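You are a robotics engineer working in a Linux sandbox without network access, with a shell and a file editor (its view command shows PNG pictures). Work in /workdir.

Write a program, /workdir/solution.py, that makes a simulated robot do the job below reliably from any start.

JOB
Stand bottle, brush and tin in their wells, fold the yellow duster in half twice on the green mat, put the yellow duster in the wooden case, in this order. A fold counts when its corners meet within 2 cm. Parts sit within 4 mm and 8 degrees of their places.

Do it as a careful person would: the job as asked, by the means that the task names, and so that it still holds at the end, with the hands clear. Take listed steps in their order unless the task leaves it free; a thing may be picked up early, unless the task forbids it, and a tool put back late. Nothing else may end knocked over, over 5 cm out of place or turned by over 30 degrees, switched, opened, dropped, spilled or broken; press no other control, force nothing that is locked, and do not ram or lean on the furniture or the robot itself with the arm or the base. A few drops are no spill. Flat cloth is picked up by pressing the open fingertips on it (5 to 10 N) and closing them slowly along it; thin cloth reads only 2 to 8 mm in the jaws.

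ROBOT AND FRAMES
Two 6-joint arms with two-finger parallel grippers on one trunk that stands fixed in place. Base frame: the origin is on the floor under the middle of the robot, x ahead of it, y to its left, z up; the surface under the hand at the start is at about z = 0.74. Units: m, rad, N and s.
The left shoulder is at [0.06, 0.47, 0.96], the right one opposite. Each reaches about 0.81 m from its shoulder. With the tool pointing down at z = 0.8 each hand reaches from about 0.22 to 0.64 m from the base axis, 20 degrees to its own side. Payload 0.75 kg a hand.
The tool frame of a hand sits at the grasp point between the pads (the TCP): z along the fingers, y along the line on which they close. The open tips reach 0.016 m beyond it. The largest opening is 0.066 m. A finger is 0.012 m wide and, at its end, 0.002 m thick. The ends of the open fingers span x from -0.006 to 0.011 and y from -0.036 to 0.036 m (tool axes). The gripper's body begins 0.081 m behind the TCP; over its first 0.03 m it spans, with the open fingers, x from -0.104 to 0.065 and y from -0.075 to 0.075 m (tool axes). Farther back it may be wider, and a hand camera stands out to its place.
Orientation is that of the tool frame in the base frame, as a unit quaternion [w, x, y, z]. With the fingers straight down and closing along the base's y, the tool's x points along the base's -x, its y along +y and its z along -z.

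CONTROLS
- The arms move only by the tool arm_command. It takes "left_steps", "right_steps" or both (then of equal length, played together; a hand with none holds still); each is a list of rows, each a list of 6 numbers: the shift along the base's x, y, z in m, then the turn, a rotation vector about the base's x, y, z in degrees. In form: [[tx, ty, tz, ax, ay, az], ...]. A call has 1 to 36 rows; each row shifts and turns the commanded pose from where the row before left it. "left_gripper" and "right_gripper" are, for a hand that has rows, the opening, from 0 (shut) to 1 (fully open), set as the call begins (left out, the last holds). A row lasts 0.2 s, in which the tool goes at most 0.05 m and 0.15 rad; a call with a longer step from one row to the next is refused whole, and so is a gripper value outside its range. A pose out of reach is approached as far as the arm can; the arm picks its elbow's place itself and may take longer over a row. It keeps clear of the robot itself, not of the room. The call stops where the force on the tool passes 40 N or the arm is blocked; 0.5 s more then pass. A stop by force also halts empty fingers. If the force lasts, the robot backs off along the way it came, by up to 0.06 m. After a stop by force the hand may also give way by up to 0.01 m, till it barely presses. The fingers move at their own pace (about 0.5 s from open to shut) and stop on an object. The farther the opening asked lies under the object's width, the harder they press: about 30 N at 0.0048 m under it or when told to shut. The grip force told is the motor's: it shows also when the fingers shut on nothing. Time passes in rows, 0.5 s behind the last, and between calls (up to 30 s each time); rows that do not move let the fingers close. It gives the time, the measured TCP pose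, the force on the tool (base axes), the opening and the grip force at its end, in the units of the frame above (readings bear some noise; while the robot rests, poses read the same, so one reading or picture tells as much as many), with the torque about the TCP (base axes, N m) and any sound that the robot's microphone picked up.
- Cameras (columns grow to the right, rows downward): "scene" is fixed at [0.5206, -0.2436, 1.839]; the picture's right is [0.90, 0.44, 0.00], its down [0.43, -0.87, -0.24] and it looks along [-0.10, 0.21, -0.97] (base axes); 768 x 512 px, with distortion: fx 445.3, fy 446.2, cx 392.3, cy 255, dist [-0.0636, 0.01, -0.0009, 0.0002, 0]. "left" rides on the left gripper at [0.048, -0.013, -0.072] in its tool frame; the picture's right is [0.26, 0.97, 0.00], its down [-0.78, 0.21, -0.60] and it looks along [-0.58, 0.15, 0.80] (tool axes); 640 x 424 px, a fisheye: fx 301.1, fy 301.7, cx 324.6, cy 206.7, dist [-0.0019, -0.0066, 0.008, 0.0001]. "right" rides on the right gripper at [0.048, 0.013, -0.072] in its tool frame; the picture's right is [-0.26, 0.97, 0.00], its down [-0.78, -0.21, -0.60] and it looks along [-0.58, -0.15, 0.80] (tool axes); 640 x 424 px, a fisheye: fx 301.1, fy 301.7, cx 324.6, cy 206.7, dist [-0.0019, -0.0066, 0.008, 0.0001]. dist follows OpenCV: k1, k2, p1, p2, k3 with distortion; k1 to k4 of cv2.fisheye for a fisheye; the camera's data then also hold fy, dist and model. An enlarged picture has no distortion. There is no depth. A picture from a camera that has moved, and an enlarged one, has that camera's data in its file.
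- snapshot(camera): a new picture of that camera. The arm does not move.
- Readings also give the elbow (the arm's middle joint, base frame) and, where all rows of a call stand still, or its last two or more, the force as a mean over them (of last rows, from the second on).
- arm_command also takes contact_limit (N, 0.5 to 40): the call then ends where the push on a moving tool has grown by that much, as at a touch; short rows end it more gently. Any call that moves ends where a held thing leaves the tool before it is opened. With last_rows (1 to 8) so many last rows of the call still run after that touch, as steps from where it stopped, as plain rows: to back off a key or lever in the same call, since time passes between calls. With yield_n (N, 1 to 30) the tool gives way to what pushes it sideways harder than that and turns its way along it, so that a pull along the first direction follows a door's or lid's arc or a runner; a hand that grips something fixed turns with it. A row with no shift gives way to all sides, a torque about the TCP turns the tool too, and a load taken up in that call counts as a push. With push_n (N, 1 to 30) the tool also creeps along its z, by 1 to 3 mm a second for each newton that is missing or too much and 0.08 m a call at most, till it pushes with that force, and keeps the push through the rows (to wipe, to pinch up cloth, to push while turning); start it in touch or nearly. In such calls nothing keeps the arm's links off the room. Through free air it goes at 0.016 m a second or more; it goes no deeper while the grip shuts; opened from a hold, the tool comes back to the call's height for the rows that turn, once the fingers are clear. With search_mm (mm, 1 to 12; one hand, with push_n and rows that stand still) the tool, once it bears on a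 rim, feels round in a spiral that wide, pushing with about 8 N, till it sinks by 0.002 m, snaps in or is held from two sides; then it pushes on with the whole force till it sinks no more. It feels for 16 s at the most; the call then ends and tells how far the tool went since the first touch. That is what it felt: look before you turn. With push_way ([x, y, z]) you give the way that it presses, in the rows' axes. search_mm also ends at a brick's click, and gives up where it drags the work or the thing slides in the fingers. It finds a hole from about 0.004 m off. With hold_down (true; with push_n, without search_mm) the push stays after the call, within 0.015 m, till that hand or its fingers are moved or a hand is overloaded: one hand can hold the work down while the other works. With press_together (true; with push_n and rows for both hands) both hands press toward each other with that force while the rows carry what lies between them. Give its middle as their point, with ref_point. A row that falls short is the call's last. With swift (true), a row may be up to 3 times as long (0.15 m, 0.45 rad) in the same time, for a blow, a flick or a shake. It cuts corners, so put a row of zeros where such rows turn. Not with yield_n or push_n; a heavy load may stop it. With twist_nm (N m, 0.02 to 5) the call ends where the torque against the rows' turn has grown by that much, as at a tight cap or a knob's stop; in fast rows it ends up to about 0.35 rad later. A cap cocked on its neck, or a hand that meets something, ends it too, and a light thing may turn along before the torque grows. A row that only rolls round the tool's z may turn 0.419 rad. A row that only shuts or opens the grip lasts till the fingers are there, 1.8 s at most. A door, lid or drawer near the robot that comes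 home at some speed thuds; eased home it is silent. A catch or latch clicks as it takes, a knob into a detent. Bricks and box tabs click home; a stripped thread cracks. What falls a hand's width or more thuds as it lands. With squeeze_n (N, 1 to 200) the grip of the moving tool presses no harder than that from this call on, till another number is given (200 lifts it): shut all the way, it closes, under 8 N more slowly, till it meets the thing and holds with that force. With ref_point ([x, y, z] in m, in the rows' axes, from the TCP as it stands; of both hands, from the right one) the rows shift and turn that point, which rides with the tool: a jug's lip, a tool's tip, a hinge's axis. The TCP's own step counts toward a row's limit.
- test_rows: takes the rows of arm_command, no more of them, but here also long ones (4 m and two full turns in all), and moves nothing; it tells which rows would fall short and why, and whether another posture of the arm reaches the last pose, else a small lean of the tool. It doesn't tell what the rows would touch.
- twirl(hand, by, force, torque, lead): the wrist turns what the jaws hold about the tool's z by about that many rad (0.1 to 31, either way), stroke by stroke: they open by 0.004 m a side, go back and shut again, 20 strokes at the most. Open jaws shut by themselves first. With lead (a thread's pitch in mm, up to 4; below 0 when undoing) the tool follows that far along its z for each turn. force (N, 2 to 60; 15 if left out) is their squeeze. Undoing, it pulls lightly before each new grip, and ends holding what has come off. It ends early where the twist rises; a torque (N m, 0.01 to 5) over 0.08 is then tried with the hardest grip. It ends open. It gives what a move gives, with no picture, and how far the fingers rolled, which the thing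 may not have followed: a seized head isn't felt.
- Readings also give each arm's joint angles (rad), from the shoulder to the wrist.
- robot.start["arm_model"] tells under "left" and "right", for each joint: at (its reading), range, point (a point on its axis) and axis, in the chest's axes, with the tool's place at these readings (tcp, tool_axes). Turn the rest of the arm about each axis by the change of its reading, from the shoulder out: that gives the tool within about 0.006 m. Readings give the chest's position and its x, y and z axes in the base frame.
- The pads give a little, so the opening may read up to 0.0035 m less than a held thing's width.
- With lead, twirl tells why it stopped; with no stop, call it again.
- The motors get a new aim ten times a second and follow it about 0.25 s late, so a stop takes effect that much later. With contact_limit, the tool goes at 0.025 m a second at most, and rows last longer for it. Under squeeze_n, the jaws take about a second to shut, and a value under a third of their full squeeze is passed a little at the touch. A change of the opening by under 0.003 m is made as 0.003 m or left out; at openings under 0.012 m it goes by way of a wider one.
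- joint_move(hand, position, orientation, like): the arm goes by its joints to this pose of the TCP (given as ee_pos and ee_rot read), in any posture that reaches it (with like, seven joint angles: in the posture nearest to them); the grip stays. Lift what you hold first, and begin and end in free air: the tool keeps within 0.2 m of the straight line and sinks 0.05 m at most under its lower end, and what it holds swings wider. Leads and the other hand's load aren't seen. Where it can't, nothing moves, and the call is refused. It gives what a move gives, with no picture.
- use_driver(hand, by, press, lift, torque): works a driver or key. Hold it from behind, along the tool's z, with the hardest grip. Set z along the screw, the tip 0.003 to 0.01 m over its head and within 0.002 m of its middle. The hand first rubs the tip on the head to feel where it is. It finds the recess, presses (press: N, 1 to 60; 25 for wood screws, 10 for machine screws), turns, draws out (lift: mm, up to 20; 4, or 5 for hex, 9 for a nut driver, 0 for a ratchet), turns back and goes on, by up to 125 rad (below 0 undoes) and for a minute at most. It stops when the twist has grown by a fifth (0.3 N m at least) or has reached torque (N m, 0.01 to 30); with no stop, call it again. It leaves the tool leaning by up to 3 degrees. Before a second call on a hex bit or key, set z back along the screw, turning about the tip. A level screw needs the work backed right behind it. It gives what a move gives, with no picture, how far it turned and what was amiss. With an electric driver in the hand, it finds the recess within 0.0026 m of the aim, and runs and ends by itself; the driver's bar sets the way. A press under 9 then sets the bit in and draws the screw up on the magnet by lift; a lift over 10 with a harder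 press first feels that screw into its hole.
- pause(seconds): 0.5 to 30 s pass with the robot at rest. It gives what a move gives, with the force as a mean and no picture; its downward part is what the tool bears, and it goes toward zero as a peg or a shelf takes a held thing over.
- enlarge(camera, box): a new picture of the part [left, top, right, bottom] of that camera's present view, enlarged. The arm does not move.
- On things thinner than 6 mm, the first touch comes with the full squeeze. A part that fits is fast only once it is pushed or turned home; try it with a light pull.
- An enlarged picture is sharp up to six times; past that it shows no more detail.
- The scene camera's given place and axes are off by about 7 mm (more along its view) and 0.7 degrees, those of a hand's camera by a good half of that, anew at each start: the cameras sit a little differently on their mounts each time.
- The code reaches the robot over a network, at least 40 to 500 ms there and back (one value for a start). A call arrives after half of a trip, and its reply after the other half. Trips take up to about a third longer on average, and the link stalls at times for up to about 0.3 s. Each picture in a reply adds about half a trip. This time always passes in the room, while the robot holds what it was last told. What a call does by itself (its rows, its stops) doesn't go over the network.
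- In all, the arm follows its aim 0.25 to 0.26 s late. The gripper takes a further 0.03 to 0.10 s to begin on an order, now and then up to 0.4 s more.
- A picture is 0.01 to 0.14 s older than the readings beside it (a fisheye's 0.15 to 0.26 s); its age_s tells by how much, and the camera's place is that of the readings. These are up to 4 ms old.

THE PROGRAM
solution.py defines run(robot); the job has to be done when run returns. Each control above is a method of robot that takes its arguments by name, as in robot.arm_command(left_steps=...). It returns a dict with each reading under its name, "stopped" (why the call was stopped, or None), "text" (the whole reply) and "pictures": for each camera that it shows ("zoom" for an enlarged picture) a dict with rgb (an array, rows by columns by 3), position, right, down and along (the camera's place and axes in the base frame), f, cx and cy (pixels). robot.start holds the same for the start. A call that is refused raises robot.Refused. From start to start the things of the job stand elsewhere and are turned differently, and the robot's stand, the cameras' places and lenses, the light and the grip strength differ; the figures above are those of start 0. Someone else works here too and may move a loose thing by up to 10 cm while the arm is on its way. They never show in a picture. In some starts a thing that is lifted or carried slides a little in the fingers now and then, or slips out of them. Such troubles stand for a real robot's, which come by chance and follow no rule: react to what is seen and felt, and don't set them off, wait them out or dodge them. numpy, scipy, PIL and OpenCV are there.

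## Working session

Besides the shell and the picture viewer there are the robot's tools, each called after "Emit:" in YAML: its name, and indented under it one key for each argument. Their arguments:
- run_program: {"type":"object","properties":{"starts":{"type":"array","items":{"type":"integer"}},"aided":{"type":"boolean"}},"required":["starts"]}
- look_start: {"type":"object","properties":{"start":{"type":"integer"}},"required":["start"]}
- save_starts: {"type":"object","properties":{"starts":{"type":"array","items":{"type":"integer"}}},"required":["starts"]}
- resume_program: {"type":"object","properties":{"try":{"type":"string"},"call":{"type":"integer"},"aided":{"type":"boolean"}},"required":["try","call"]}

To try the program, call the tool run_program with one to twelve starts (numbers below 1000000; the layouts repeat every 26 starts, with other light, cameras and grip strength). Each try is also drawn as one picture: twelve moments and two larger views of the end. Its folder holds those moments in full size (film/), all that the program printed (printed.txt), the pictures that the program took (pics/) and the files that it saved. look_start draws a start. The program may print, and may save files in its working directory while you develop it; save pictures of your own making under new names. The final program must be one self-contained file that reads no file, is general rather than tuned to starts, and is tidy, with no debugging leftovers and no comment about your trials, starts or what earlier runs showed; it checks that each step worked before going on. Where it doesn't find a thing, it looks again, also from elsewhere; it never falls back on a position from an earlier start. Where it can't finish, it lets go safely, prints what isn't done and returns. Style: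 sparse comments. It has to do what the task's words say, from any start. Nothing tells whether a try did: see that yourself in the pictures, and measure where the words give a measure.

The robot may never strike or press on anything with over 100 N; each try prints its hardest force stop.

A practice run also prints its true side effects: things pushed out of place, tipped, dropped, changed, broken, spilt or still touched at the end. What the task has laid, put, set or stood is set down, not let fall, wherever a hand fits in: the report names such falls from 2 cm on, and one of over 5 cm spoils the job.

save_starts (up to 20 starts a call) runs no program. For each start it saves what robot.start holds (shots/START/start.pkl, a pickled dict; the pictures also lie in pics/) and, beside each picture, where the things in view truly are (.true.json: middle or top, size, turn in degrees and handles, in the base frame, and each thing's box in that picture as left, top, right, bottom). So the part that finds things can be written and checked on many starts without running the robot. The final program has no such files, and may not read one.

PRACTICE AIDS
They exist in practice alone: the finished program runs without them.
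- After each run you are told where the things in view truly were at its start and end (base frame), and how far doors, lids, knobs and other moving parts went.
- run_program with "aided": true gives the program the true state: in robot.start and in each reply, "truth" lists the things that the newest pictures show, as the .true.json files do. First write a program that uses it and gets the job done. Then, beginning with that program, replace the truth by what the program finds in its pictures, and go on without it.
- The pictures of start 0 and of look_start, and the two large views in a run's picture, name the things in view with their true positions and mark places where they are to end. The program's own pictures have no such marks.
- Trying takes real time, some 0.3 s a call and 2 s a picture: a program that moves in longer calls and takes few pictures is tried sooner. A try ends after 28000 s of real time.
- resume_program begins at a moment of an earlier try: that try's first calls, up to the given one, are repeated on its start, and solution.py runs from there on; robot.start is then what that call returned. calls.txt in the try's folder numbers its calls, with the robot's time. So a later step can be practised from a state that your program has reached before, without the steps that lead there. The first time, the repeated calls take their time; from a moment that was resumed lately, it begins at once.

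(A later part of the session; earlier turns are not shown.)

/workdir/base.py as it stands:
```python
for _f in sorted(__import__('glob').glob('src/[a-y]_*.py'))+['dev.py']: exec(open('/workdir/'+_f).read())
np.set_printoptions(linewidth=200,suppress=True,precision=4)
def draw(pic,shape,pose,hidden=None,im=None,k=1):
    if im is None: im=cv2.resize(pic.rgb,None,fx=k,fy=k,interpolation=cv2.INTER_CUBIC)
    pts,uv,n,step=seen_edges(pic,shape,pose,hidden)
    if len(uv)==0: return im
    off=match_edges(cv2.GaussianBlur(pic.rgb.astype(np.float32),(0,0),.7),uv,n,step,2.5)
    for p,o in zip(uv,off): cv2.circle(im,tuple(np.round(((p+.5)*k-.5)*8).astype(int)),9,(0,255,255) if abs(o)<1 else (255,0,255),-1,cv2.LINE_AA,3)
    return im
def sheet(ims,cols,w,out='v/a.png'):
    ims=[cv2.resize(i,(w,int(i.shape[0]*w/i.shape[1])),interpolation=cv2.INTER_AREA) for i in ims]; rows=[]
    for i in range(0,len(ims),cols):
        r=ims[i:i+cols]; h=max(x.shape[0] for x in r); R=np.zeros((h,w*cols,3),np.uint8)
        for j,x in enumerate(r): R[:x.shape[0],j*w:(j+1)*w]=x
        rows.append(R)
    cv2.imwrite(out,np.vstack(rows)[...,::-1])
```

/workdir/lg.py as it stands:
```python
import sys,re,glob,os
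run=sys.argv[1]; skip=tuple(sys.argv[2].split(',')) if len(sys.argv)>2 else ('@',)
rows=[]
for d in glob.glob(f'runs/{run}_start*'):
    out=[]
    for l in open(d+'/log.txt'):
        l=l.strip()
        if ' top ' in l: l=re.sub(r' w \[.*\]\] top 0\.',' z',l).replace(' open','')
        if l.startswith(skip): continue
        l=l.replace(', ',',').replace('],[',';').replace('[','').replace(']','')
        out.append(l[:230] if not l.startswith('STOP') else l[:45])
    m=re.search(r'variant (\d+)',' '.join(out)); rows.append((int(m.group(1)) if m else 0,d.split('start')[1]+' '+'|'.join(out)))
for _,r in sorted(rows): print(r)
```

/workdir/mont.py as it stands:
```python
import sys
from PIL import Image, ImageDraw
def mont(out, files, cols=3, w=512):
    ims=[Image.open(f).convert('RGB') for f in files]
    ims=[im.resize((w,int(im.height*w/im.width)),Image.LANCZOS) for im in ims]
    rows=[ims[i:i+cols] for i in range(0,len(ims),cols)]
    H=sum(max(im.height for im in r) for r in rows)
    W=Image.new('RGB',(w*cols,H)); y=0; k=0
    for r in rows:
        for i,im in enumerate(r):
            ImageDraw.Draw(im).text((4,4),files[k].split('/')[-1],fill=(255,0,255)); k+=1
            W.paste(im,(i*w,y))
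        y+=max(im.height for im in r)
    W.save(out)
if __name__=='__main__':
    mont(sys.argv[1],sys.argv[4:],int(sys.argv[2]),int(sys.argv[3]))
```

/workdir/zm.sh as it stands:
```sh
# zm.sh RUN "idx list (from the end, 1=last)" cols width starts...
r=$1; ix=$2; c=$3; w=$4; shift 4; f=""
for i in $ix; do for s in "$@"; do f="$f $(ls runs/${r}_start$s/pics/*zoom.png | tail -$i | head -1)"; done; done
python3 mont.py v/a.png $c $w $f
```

Emit:
run_program:
  starts: [2,8,10,3,13,22,28,34,36,29,39,48]
  aided: true

```text
start 2: the program ran to its end; ended at 101 s after 52 calls; force stops 0; side effects: none; picture: runs/032_start2/film.png
truly, at the start (base frame, m): fluid bottle middle [0.62, 0.411, 0.782], turned -1.0 degrees; record brush middle [0.516, 0.405, 0.759], turned -2.0 degrees; putty tin middle [0.314, 0.382, 0.757], turned -145.0 degrees; yellow duster middle [0.555, -0.097, 0.74], its own corners [[0.384, 0.004, 0.741], [0.474, -0.271, 0.741], [0.717, -0.196, 0.741], [0.627, 0.078, 0.743]], 100% lying open; green mat top [0.435, 0.07, 0.74], turned 90.0 degrees; wooden case top [0.496, 0.21, 0.745], turned -90.0 degrees
truly, at the end (base frame, m): fluid bottle middle [0.621, 0.413, 0.782], turned -3.0 degrees; record brush middle [0.473, 0.489, 0.759], turned 0.0 degrees; putty tin middle [0.289, 0.394, 0.757], turned -108.0 degrees; yellow duster middle [0.504, 0.054, 0.747], its own corners [[0.509, 0.128, 0.741], [0.511, 0.157, 0.76], [0.486, 0.144, 0.769], [0.516, 0.122, 0.741]], 27% lying open; green mat top [0.435, 0.07, 0.74], turned 90.0 degrees; wooden case top [0.41, 0.369, 0.745], turned -90.0 degrees; wooden case middle [0.439, 0.369, 0.755], turned -90.0 degrees; scrap tray middle [0.49, -0.4, 0.752], turned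 -90.0 degrees; switch spacer middle [0.475, -0.568, 0.807], turned -90.0 degrees; switch spacer middle [0.475, -0.568, 0.783], turned -90.0 degrees; green wafer middle [0.475, -0.6, 0.795], turned -90.0 degrees; selector base middle [0.475, -0.6, 0.8], turned -90.0 degrees

start 8: the program ran to its end; ended at 89 s after 52 calls; force stops 0; side effects: none; picture: runs/032_start8/film.png
truly, at the start (base frame, m): fluid bottle middle [0.702, 0.256, 0.782], turned 22.0 degrees; record brush middle [0.578, 0.409, 0.759], turned -168.0 degrees; putty tin middle [0.467, 0.426, 0.757], turned 88.0 degrees; yellow duster middle [0.501, -0.119, 0.74], its own corners [[0.337, -0.006, 0.741], [0.408, -0.287, 0.741], [0.655, -0.23, 0.741], [0.584, 0.051, 0.743]], 100% lying open; green mat top [0.435, 0.07, 0.74], turned 90.0 degrees; wooden case top [0.496, 0.21, 0.745], turned -90.0 degrees; wooden case middle [0.525, 0.21, 0.755], turned -90.0 degrees
truly, at the end (base frame, m): fluid bottle middle [0.702, 0.256, 0.782], turned 22.0 degrees; record brush middle [0.547, 0.48, 0.759], turned 178.0 degrees; putty tin middle [0.453, 0.487, 0.757], turned 43.0 degrees; yellow duster middle [0.504, 0.032, 0.747], its own corners [[0.489, 0.107, 0.742], [0.561, 0.115, 0.754], [0.538, 0.129, 0.747], [0.489, 0.108, 0.741]], 26% lying open; green mat top [0.435, 0.07, 0.74], turned 90.0 degrees; wooden case top [0.411, 0.363, 0.745], turned -92.0 degrees; wooden case middle [0.44, 0.362, 0.755], turned -92.0 degrees; scrap tray middle [0.49, -0.4, 0.752], turned -90.0 degrees; switch spacer middle [0.475, -0.568, 0.807], turned -90.0 degrees; switch spacer middle [0.475, -0.568, 0.783], turned -90.0 degrees; green wafer middle [0.475, -0.6, 0.795],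 turned -90.0 degrees; selector base middle [0.475, -0.6, 0.8], turned -90.0 degrees; burnt wafer middle [0.61, -0.61, 0.743], turned -98.0 degrees

start 10: the program ran to its end; ended at 101 s after 52 calls; force stops 0; side effects: none; picture: runs/032_start10/film.png
truly, at the start (base frame, m): fluid bottle middle [0.644, 0.43, 0.782], turned 54.0 degrees; record brush middle [0.479, 0.422, 0.759], turned 15.0 degrees; putty tin middle [0.575, 0.385, 0.757], turned -39.0 degrees; yellow duster middle [0.55, -0.104, 0.74], its own corners [[0.44, 0.063, 0.741], [0.401, -0.224, 0.741], [0.651, -0.264, 0.741], [0.691, 0.022, 0.743]], 100% lying open; green mat top [0.435, 0.07, 0.74], turned 90.0 degrees; wooden case top [0.496, 0.21, 0.745], turned -90.0 degrees; wooden case middle [0.525, 0.21, 0.755], turned -90.0 degrees
truly, at the end (base frame, m): fluid bottle middle [0.644, 0.43, 0.782], turned 54.0 degrees; record brush middle [0.455, 0.478, 0.759], turned -1.0 degrees; putty tin middle [0.553, 0.48, 0.757], turned -125.0 degrees; yellow duster middle [0.489, 0.038, 0.747], its own corners [[0.5, 0.108, 0.741], [0.508, 0.139, 0.754], [0.506, 0.138, 0.753], [0.505, 0.108, 0.741]], 26% lying open; green mat top [0.435, 0.07, 0.74], turned 90.0 degrees; wooden case top [0.411, 0.358, 0.745], turned -91.0 degrees; wooden case middle [0.44, 0.358, 0.755], turned -91.0 degrees; scrap tray middle [0.49, -0.4, 0.752], turned -90.0 degrees; switch spacer middle [0.475, -0.568, 0.807], turned -90.0 degrees; switch spacer middle [0.475, -0.568, 0.783], turned -90.0 degrees; green wafer middle [0.475, -0.6, 0.795], turned -90.0 degrees

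start 3: the program ran to its end; ended at 100 s after 52 calls; force stops 1, the hardest at 40 N; side effects: none; picture: runs/032_start3/film.png
truly, at the start (base frame, m): fluid bottle middle [0.598, 0.371, 0.782], turned 158.0 degrees; record brush middle [0.685, 0.352, 0.759], turned 141.0 degrees; putty tin middle [0.308, 0.308, 0.757], turned 151.0 degrees; yellow duster middle [0.498, -0.175, 0.74], its own corners [[0.372, -0.02, 0.741], [0.362, -0.309, 0.741], [0.615, -0.323, 0.741], [0.625, -0.035, 0.743]], 100% lying open; green mat top [0.435, 0.02, 0.74], turned 90.0 degrees; wooden case top [0.496, 0.16, 0.745], turned -90.0 degrees
truly, at the end (base frame, m): fluid bottle middle [0.584, 0.468, 0.782], turned 56.0 degrees; record brush middle [0.685, 0.352, 0.759], turned 141.0 degrees; putty tin middle [0.286, 0.318, 0.757], turned 177.0 degrees; yellow duster middle [0.509, 0.048, 0.747], its own corners [[0.524, 0.122, 0.742], [0.542, 0.133, 0.761], [0.543, 0.136, 0.763], [0.522, 0.125, 0.741]], 26% lying open; green mat top [0.435, 0.02, 0.74], turned 90.0 degrees; wooden case top [0.407, 0.365, 0.745], turned -90.0 degrees; wooden case middle [0.436, 0.365, 0.755], turned -90.0 degrees; scrap tray middle [0.49, -0.45, 0.752], turned -90.0 degrees; switch spacer middle [0.475, -0.618, 0.807], turned -90.0 degrees; switch spacer middle [0.475, -0.618, 0.783], turned -90.0 degrees

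start 13: the program ran to its end; ended at 115 s after 52 calls; force stops 0; side effects: none; picture: runs/032_start13/film.png
truly, at the start (base frame, m): fluid bottle middle [0.661, 0.303, 0.782], turned -94.0 degrees; record brush middle [0.467, 0.367, 0.759], turned -27.0 degrees; putty tin middle [0.346, 0.286, 0.757], turned -169.0 degrees; yellow duster middle [0.499, -0.167, 0.74], its own corners [[0.367, -0.018, 0.741], [0.369, -0.307, 0.741], [0.622, -0.31, 0.741], [0.62, -0.021, 0.743]], 100% lying open; green mat top [0.435, 0.02, 0.74], turned 90.0 degrees; wooden case top [0.496, 0.16, 0.745], turned -90.0 degrees; wooden case middle [0.525, 0.16, 0.755], turned -90.0 degrees
truly, at the end (base frame, m): fluid bottle middle [0.661, 0.303, 0.782], turned -94.0 degrees; record brush middle [0.418, 0.512, 0.759], turned -21.0 degrees; putty tin middle [0.288, 0.314, 0.757], turned -80.0 degrees; yellow duster middle [0.498, 0.044, 0.747], its own corners [[0.501, 0.118, 0.741], [0.504, 0.127, 0.782], [0.489, 0.113, 0.789], [0.499, 0.116, 0.741]], 24% lying open; green mat top [0.435, 0.02, 0.74], turned 90.0 degrees; wooden case top [0.409, 0.365, 0.745], turned -90.0 degrees; wooden case middle [0.438, 0.365, 0.755], turned -90.0 degrees; scrap tray middle [0.49, -0.45, 0.752], turned -90.0 degrees; switch spacer middle [0.475, -0.618, 0.807], turned -90.0 degrees

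start 22: the program ran to its end; ended at 96 s after 52 calls; force stops 1, the hardest at 40 N; side effects: none; picture: runs/032_start22/film.png
truly, at the start (base frame, m): fluid bottle middle [0.701, 0.239, 0.782], turned -169.0 degrees; record brush middle [0.372, 0.361, 0.759], turned 133.0 degrees; putty tin middle [0.455, 0.34, 0.757], turned 44.0 degrees; yellow duster middle [0.549, -0.145, 0.74], its own corners [[0.435, 0.018, 0.741], [0.403, -0.27, 0.741], [0.655, -0.303, 0.741], [0.686, -0.015, 0.743]], 100% lying open; green mat top [0.435, 0.02, 0.74], turned 90.0 degrees; wooden case top [0.496, 0.16, 0.745], turned -90.0 degrees; wooden case middle [0.525, 0.16, 0.755], turned -90.0 degrees
truly, at the end (base frame, m): fluid bottle middle [0.701, 0.239, 0.782], turned -169.0 degrees; record brush middle [0.309, 0.501, 0.759], turned 156.0 degrees; putty tin middle [0.406, 0.515, 0.757], turned 8.0 degrees; yellow duster middle [0.545, -0.006, 0.747], its own corners [[0.552, 0.077, 0.747], [0.613, 0.062, 0.742], [0.611, 0.069, 0.741], [0.549, 0.075, 0.741]], 25% lying open; green mat top [0.435, 0.02, 0.74], turned 90.0 degrees; wooden case top [0.414, 0.365, 0.745], turned -91.0 degrees; switch spacer middle [0.475, -0.618, 0.807], turned -90.0 degrees; switch spacer middle [0.475, -0.618, 0.783], turned -90.0 degrees; green wafer middle [0.475, -0.65, 0.795], turned -90.0 degrees; scrap tray middle [0.49, -0.45, 0.752], turned -90.0 degrees; wooden case middle [0.443, 0.364, 0.755], turned -91.0 degrees; selector base middle [0.475, -0.65, 0.8], turned -90.0 degrees; burnt wafer middle [0.61, -0.66, 0.743], turned -98.0 degrees; new wafer middle [0.45, -0.845, 0.765], turned -90.0 degrees

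start 28: the program ran to its end; ended at 109 s after 63 calls; force stops 1, the hardest at 42 N; side effects: none; picture: runs/032_start28/film.png
truly, at the start (base frame, m): fluid bottle middle [0.62, 0.411, 0.782], turned -1.0 degrees; record brush middle [0.516, 0.405, 0.759], turned -2.0 degrees; putty tin middle [0.314, 0.382, 0.757], turned -145.0 degrees; yellow duster middle [0.555, -0.097, 0.74], its own corners [[0.384, 0.004, 0.741], [0.474, -0.27, 0.741], [0.717, -0.196, 0.741], [0.627, 0.078, 0.743]], 100% lying open; green mat top [0.435, 0.07, 0.74], turned 90.0 degrees; wooden case top [0.496, 0.21, 0.745], turned -90.0 degrees; wooden case middle [0.525, 0.21, 0.755], turned -90.0 degrees
truly, at the end (base frame, m): fluid bottle middle [0.62, 0.411, 0.782], turned -1.0 degrees; record brush middle [0.476, 0.489, 0.759], turned 0.0 degrees; putty tin middle [0.287, 0.395, 0.757], turned -104.0 degrees; yellow duster middle [0.527, 0.048, 0.748], its own corners [[0.501, 0.111, 0.742], [0.499, 0.126, 0.744], [0.541, 0.006, 0.747], [0.51, 0.106, 0.741]], 25% lying open; green mat top [0.435, 0.07, 0.74], turned 90.0 degrees; wooden case top [0.408, 0.369, 0.745], turned -90.0 degrees; wooden case middle [0.437, 0.369, 0.755], turned -90.0 degrees; switch spacer middle [0.475, -0.568, 0.807], turned -90.0 degrees; switch spacer middle [0.475, -0.568, 0.783], turned -90.0 degrees; green wafer middle [0.475, -0.6, 0.795], turned -90.0 degrees; scrap tray middle [0.49, -0.4, 0.752], turned -90.0 degrees; selector base middle [0.475, -0.6, 0.8], turned -90.0 degrees

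start 34: the program ran to its end; ended at 110 s after 64 calls; force stops 2, the hardest at 40 N; side effects: none; picture: runs/032_start34/film.png
truly, at the start (base frame, m): fluid bottle middle [0.702, 0.256, 0.782], turned 22.0 degrees; record brush middle [0.578, 0.409, 0.759], turned -168.0 degrees; putty tin middle [0.467, 0.426, 0.757], turned 88.0 degrees; yellow duster middle [0.501, -0.119, 0.74], its own corners [[0.337, -0.006, 0.741], [0.408, -0.287, 0.741], [0.655, -0.23, 0.741], [0.584, 0.051, 0.743]], 100% lying open; green mat top [0.435, 0.07, 0.74], turned 90.0 degrees; wooden case top [0.496, 0.21, 0.745], turned -90.0 degrees; wooden case middle [0.525, 0.21, 0.755], turned -90.0 degrees
truly, at the end (base frame, m): fluid bottle middle [0.702, 0.256, 0.782], turned 22.0 degrees; record brush middle [0.546, 0.483, 0.759], turned 179.0 degrees; putty tin middle [0.455, 0.489, 0.757], turned 45.0 degrees; yellow duster middle [0.531, 0.046, 0.748], its own corners [[0.531, 0.119, 0.756], [0.566, 0.139, 0.749], [0.563, 0.141, 0.749], [0.537, 0.121, 0.741]], 24% lying open; green mat top [0.435, 0.07, 0.74], turned 90.0 degrees; wooden case top [0.414, 0.365, 0.745], turned -91.0 degrees; wooden case middle [0.443, 0.364, 0.755], turned -91.0 degrees; switch spacer middle [0.475, -0.568, 0.807], turned -90.0 degrees; switch spacer middle [0.475, -0.568, 0.783], turned -90.0 degrees; green wafer middle [0.475, -0.6, 0.795], turned -90.0 degrees; switch spacer middle [0.475, -0.632, 0.807], turned -90.0 degrees; scrap tray middle [0.49, -0.4, 0.752], turned -90.0 degrees; selector base middle [0.475, -0.6, 0.8], turned -90.0 degrees

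start 36: the program crashed; ended at 117 s after 47 calls; force stops 0; side effects: rc cloth is still touched; picture: runs/032_start36/film.png
truly, at the start (base frame, m): fluid bottle middle [0.644, 0.43, 0.782], turned 54.0 degrees; record brush middle [0.479, 0.422, 0.759], turned 15.0 degrees; putty tin middle [0.575, 0.385, 0.757], turned -39.0 degrees; yellow duster middle [0.55, -0.104, 0.74], its own corners [[0.44, 0.063, 0.741], [0.401, -0.224, 0.741], [0.651, -0.264, 0.741], [0.691, 0.022, 0.743]], 100% lying open; green mat top [0.435, 0.07, 0.74], turned 90.0 degrees; wooden case top [0.496, 0.21, 0.745], turned -90.0 degrees; wooden case middle [0.525, 0.21, 0.755], turned -90.0 degrees
truly, at the end (base frame, m): fluid bottle middle [0.644, 0.43, 0.782], turned 54.0 degrees; record brush middle [0.455, 0.479, 0.759], turned -1.0 degrees; putty tin middle [0.555, 0.482, 0.757], turned -122.0 degrees; yellow duster middle [0.54, 0.143, 0.751], its own corners [[0.52, 0.224, 0.741], [0.491, 0.147, 0.75], [0.542, 0.049, 0.741], [0.529, 0.173, 0.775]], 22% lying open; green mat top [0.435, 0.07, 0.74], turned 90.0 degrees; wooden case top [0.41, 0.359, 0.745], turned -91.0 degrees; wooden case middle [0.439, 0.359, 0.755], turned -91.0 degrees; scrap tray middle [0.49, -0.4, 0.752], turned -90.0 degrees
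Traceback (most recent call last):
  File "solution.py", line 1326, in run
    k=hand_sight(R).corner(F0,-g,.045); pr=(F0 if k is None else k)+g*.018; Q=tip_pose(pr,heading(-g),-.5); scoop_at(rig,R,Q,.06); R.follow([Q+UP*.012],.008,free=False)
                                                                                                            ~~~~~~~~^^^^^^^^^^^^^
  File "solution.py", line 1284, in scoop_at
    f0=a.reading('force')[2]; S=a.pose; glide(rig,a,[S.toward(P-UP*depth,t) for t in (0,.33,.67,1,1,1)]); z=(a.pose@TIP)[2]-TABLE; f1=a.reading('force')[2]
                                        ~~~~~^^^^^^^^^^^^^^^^^^^^^^^^^^^^^^^^^^^^^^^^^^^^^^^^^^^^^^^^^^^
  File "solution.py", line 1185, in glide
    rig.state=rig.robot.arm_command(**{a.side+'_steps':rows},**kw)
              ~~~~~~~~~~~~~~~~~~~~~^^^^^^^^^^^^^^^^^^^^^^^^^^^^^^^
Refused: row 1 steps farther than a row can; nothing moved

start 29: the program ran to its end; ended at 113 s after 62 calls; force stops 1, the hardest at 40 N; side effects: none; picture: runs/032_start29/film.png
truly, at the start (base frame, m): fluid bottle middle [0.598, 0.371, 0.782], turned 158.0 degrees; record brush middle [0.685, 0.352, 0.759], turned 141.0 degrees; putty tin middle [0.308, 0.308, 0.757], turned 151.0 degrees; yellow duster middle [0.498, -0.175, 0.74], its own corners [[0.372, -0.02, 0.741], [0.362, -0.309, 0.741], [0.615, -0.323, 0.741], [0.625, -0.035, 0.743]], 100% lying open; green mat top [0.435, 0.02, 0.74], turned 90.0 degrees; wooden case top [0.496, 0.16, 0.745], turned -90.0 degrees
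truly, at the end (base frame, m): fluid bottle middle [0.586, 0.456, 0.782], turned 67.0 degrees; record brush middle [0.685, 0.352, 0.759], turned 141.0 degrees; putty tin middle [0.285, 0.319, 0.757], turned -177.0 degrees; yellow duster middle [0.511, 0.028, 0.75], its own corners [[0.52, 0.092, 0.742], [0.542, 0.13, 0.758], [0.491, 0.09, 0.758], [0.519, 0.094, 0.74]], 26% lying open; green mat top [0.435, 0.02, 0.74], turned 90.0 degrees; wooden case top [0.406, 0.363, 0.745], turned -90.0 degrees; wooden case middle [0.435, 0.363, 0.755], turned -90.0 degrees; scrap tray middle [0.49, -0.45, 0.752], turned -90.0 degrees

start 39: the program ran to its end; ended at 110 s after 63 calls; force stops 1, the hardest at 42 N; side effects: none; picture: runs/032_start39/film.png
truly, at the start (base frame, m): fluid bottle middle [0.661, 0.303, 0.782], turned -94.0 degrees; record brush middle [0.467, 0.367, 0.759], turned -27.0 degrees; putty tin middle [0.346, 0.286, 0.757], turned -169.0 degrees; yellow duster middle [0.499, -0.167, 0.74], its own corners [[0.367, -0.018, 0.741], [0.369, -0.307, 0.741], [0.622, -0.31, 0.741], [0.62, -0.021, 0.743]], 100% lying open; green mat top [0.435, 0.02, 0.74], turned 90.0 degrees; wooden case top [0.496, 0.16, 0.745], turned -90.0 degrees; wooden case middle [0.525, 0.16, 0.755], turned -90.0 degrees
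truly, at the end (base frame, m): fluid bottle middle [0.661, 0.303, 0.782], turned -94.0 degrees; record brush middle [0.419, 0.51, 0.759], turned -24.0 degrees; putty tin middle [0.287, 0.317, 0.757], turned -74.0 degrees; yellow duster middle [0.498, 0.064, 0.746], its own corners [[0.5, 0.136, 0.742], [0.538, 0.155, 0.764], [0.514, 0.163, 0.764], [0.507, 0.134, 0.741]], 26% lying open; green mat top [0.435, 0.02, 0.74], turned 90.0 degrees; wooden case middle [0.438, 0.364, 0.755], turned -90.0 degrees; scrap tray middle [0.49, -0.45, 0.752], turned -90.0 degrees

start 48: the program ran to its end; ended at 108 s after 63 calls; force stops 2, the hardest at 46 N; side effects: none; picture: runs/032_start48/film.png
truly, at the start (base frame, m): fluid bottle middle [0.701, 0.239, 0.782], turned -169.0 degrees; record brush middle [0.372, 0.361, 0.759], turned 133.0 degrees; putty tin middle [0.455, 0.34, 0.757], turned 44.0 degrees; yellow duster middle [0.549, -0.145, 0.74], its own corners [[0.435, 0.018, 0.741], [0.403, -0.27, 0.741], [0.655, -0.303, 0.741], [0.686, -0.015, 0.743]], 100% lying open; green mat top [0.435, 0.02, 0.74], turned 90.0 degrees; wooden case top [0.496, 0.16, 0.745], turned -90.0 degrees; wooden case middle [0.525, 0.16, 0.755], turned -90.0 degrees
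truly, at the end (base frame, m): fluid bottle middle [0.701, 0.239, 0.782], turned -169.0 degrees; record brush middle [0.312, 0.506, 0.759], turned 139.0 degrees; putty tin middle [0.43, 0.487, 0.757], turned -54.0 degrees; yellow duster middle [0.515, 0.035, 0.745], its own corners [[0.485, 0.095, 0.75], [0.547, 0.145, 0.746], [0.534, 0.133, 0.762], [0.507, 0.094, 0.741]], 32% lying open; green mat top [0.435, 0.02, 0.74], turned 90.0 degrees; wooden case top [0.411, 0.362, 0.745], turned -91.0 degrees; wooden case middle [0.44, 0.362, 0.755], turned -91.0 degrees; scrap tray middle [0.49, -0.45, 0.752], turned -90.0 degrees
```

```bash
cd /workdir && python3 lg.py 032 "push,shut,open,moved,w ,hang,FOLD1"; ./zm.sh 032 "1" 6 280 2 8 10 3 13 22 28 34 36 29 39 48
```

```text
2 variant 0 0 0.115 0 0|e1 -7,-7,2;4,0,1|scoop z5.0 F7 w0.0032|held -2,8,1;-10,-16,49;-4,-17,50|tip  -3. -20.  30.|FOLD2 z778 0.27 AD 9 BC 30 max 47|e2 -1,9,0;20,29,19;-8,36,28
8 variant 1 1 0.115 0 0|e1 4,-4,2;14,3,1|out of reach left  0.342 -0.092  0.74 |scoop z3.5 F2 w0.0022|held 0,-1,1;7,-25,41;0,-22,52|tip   9. -32.  29.|FOLD2 z778 0.26 AD 1 BC 28 max 73|e2 -1,-1,1;55,-47,13;49,-20,6
10 variant 2 0 0.085 0.03 0|e1 -2,-12,3;6,0,1|scoop z4.6 F8 w0.0086|held -4,3,1;-6,-17,47;-1,-17,47|tip  -9. -22.  29.|FOLD2 z772 0.26 AD 5 BC 2 max 35|e2 -4,3,0;22,22,13;20,22,12
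3 variant 3 1 0.085 0.03 0|e1 12,1,0;-5,13,8|STOP stopped in row 1 (left hand): the force |scoop z2.1 F7 w0.0046|held 1,-4,1;-3,-15,34;6,-13,39|tip  -2. -24.  28.|FOLD2 z776 0.26 AD 4 BC 4 max 32|e2 0,-4,1;21,-6,20;23,-4,22
13 variant 4 0 0.125 -0.02 0|e1 11,1,3;0,10,2|scoop z4.0 F8 w0.0023|held 4,0,0;-1,-31,40;7,-26,45|tip   2. -31.  27.|FOLD2 z789 0.24 AD 3 BC 22 max 50|e2 3,0,0;11,5,41;-10,4,48
22 variant 5 1 0.125 -0.02 0|e1 3,2,12;-2,14,1|STOP stopped in row 1 (left hand): the force |scoop z6.6 F5 w0.0084|held 4,0,5;-20,-25,103;-25,-19,109|tip -24. -38.  94.|FOLD2 z772 0.25 AD 7 BC 7 max 65|e2 4,0,6;46,-47,1;48,-40,0
28 variant 6 0 0.115 0 1|e1 4,2,2;0,11,3|out of reach left  0.343 -0.095  0.74 |scoop z9.9 F-0 w0.0016|STOP stopped in row 1 (right hand): the force|scoop z2.7 F18 w0.0019|clear 0.043|held -3,9,1;-3,-8,43;-55,-89,5|tip  -1. -10.  30.|FOLD2 z787 0.25 AD 10 BC 127 max 127|e2 -2,10,1;8,21,3;-55,-89,6
34 variant 7 1 0.115 0 1|stall 0.002,0.041|e1 7,-8,18;7,9,4|scoop z1.9 F-0 w0.0072|STOP stopped in row 1 (right hand): the force|scoop z2.2 F13 w0.0000|clear 0.052|held -6,0,17;5,-8,39;7,-6,45|tip  -5. -21.  27.|FOLD2 z788 0.24 AD 16 BC 4 max 41|e2 -6,2,15;34,-5,8;33,-1,8
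36 variant 8 0 0.085 0.03 1|STOP stopped in row 3 (right hand): the held |out of reach right  0.675 -0.011  0.83  0.07|e1 6,33,-10;-39,174,0|scoop z4.7 F2 w0.0035
29 variant 9 1 0.085 0.03 1|e1 1,0,3;-1,11,4|STOP stopped in row 1 (left hand): the force |scoop z2.1 F5 w0.0050|scoop z3.2 F12 w0.0026|clear 0.052|held 1,-3,1;-3,2,51;-3,1,55|tip  -4. -15.  38.|FOLD2 z787 0.26 AD 3 BC 64 max 64|e2 0,-2,2;38,17,18;-26,12,18
39 variant 10 0 0.125 -0.02 1|e1 -4,-6,4;-3,4,1|scoop z4.0 F8 w0.0063|STOP stopped in row 1 (right hand): the force|scoop z4.5 F17 w0.0000|clear 0.043|held -4,6,2;-6,-21,39;1,-18,45|tip  -6. -22.  22.|FOLD2 z77 0.26 AD 7 BC 25 max 48|e2 -4,6,1;37,-3,23;24,18,23
48 variant 11 1 0.125 -0.02 1|e1 -17,-18,9;4,0,10|STOP stopped in row 1 (left hand): the force |scoop z4.3 F8 w0.0023|STOP stopped in row 1 (right hand): the force|scoop z3.2 F19 w0.0018|clear 0.052|held -17,16,9;-12,4,33;-7,5,37|tip -8. -9. 25.|FOLD2 z764 0.32 AD 24 BC 24 max 80|e2 -16,15,9;64,12,5;46,11,21
```

View /workdir/v/a.png

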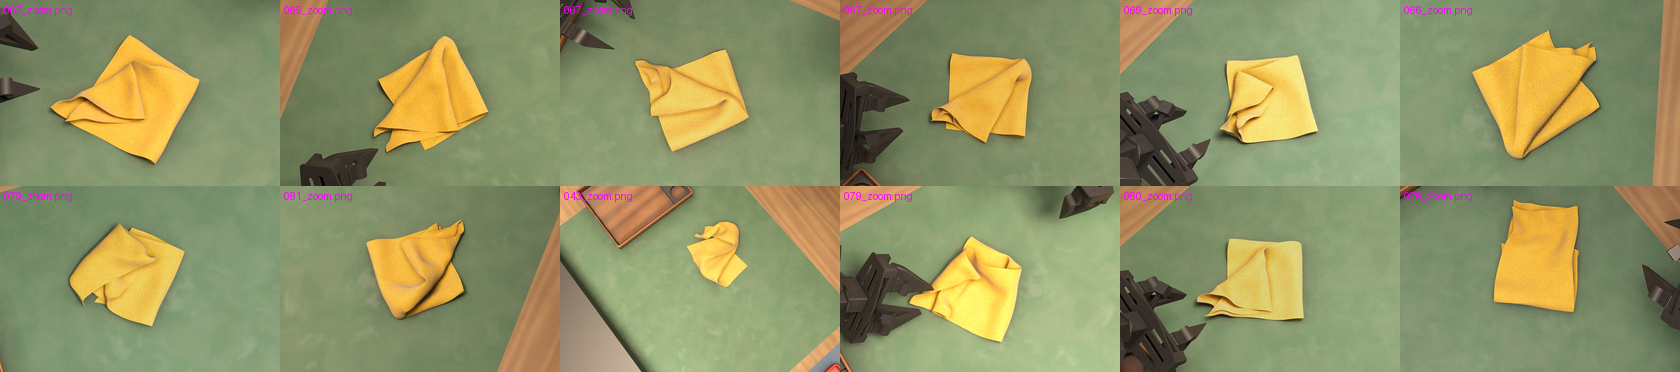

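```bash
cd /workdir; ls; wc -l src/*.py dev.py base.py cl*.py; cat mk.sh; cat dev.py
```

```text
__pycache__
base.py
cache
cache.sh
cl.py
cl2.py
cl3.py
cl4.py
cl5.py
cl6.py
cl7.py
cl8.py
cl9.py
crop.py
dev.py
e1.py
e10.py
e11.py
e12.py
e13.py
e14.py
e15.py
e16.py
e17.py
e18.py
e19.py
e2.py
e20.py
e21.py
e22.py
e23.py
e24.py
e3.py
e4.py
e5.py
e6.py
e7.py
e8.py
e9.py
film.py
kin.py
lg.py
lib0.py
mk.sh
mont.py
pics
runs
shots
solution.py
src
start0
t1.py
t10.py
t11.py
t12.py
t13.py
t14.py
t15.py
t16.py
t17.py
t18.py
t19.py
t2.py
t20.py
t21.py
t22.py
t23.py
t24.py
t25.py
t26.py
t27.py
t3.py
t4.py
t5.py
t6.py
t7.py
t8.py
t9.py
v
zm.sh
  174 src/a_geom.py
  172 src/b_arm.py
  215 src/c_fit.py
  155 src/d_survey.py
   36 dev.py
   16 base.py
   60 cl.py
  145 cl2.py
   49 cl3.py
   53 cl4.py
   77 cl5.py
   68 cl6.py
  101 cl7.py
   35 cl8.py
   30 cl9.py
 1386 total
#!/bin/bash
cd /workdir; cat src/[a-y]_*.py dev.py "$1" > solution.py; python3 -m py_compile solution.py
import os, builtins
def print(*a):
    if '/runs/' in os.getcwd():
        with open('log.txt','a') as f: builtins.print(*a,file=f)
    else: builtins.print(*a)
START=int(os.getcwd().split('start')[-1]) if '/runs/' in os.getcwd() else 0
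np.set_printoptions(precision=3,suppress=True,linewidth=200)
import pickle, json
def dump(tag,arm,goal=None):
    r=arm.pose; s=''
    if goal is not None: g=goal.gap(r); s=f'err {np.round(g[:3]*1e3,1)} {np.round(np.degrees(g[3:]),1)}'
    print(tag,arm.side[0],'t',arm.rig.state['t'],r.p.round(4),s,'F',arm.reading('force'),'w',arm.width,arm.rig.state['stopped'] or '')
def thing(r,name,key='centre'):
    return next((t for t in r['truth'] if t['name']==name and key in t),None)
def cube(c,r):
    return np.array(c)+np.array([[a,b,d] for a in(-1,1) for b in(-1,1) for d in(-1,1)])*r
def load(path):
    p=json.load(open(path+'.json')); p['rgb']=cv2.imread(path+'.png')[...,::-1].copy(); return Picture(p)
def save_state(rig,case,name='state.pkl',**more):
    o=rig.overview
    pickle.dump(dict(arms=[(a.offsets,a.mount_error,a.mount.p,a.mount.R) for a in rig.arms],case=(case.p,case.R),view=(o.pose.p,o.pose.R),start=rig.robot.start,**more),open(name,'wb'))
def restore(robot,path):
    d=pickle.load(open(path,'rb')); now=robot.start; robot.start=d['start']; rig=Rig(robot); robot.start=now
    rig.state=robot.pause(seconds=.5)
    for a,(o,m,p,R) in zip(rig.arms,d['arms']):
        a.offsets,a.mount_error,a.mount=o,m,Pose(p,R); a.resync()
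    rig.overview.pose=Pose(*d['view'])
    return rig,Pose(*d['case']),d
def surveyed(robot):
    rig=Rig(robot); rig.park(); f=f'/workdir/cache/{START}.pkl'
    if os.path.exists(f):
        d=pickle.load(open(f,'rb'))
        for a,(o,m,p,R) in zip(rig.arms,d['arms']):
            a.q=a.q+o-a.offsets; a.offsets,a.mount_error=o,m
        rig.overview.pose=Pose(*d['view']); return rig,Pose(*d['case'])
    sv=Survey(rig,find_case(rig)); sv.run(); save_state(rig,sv.case); return rig,sv.case
```

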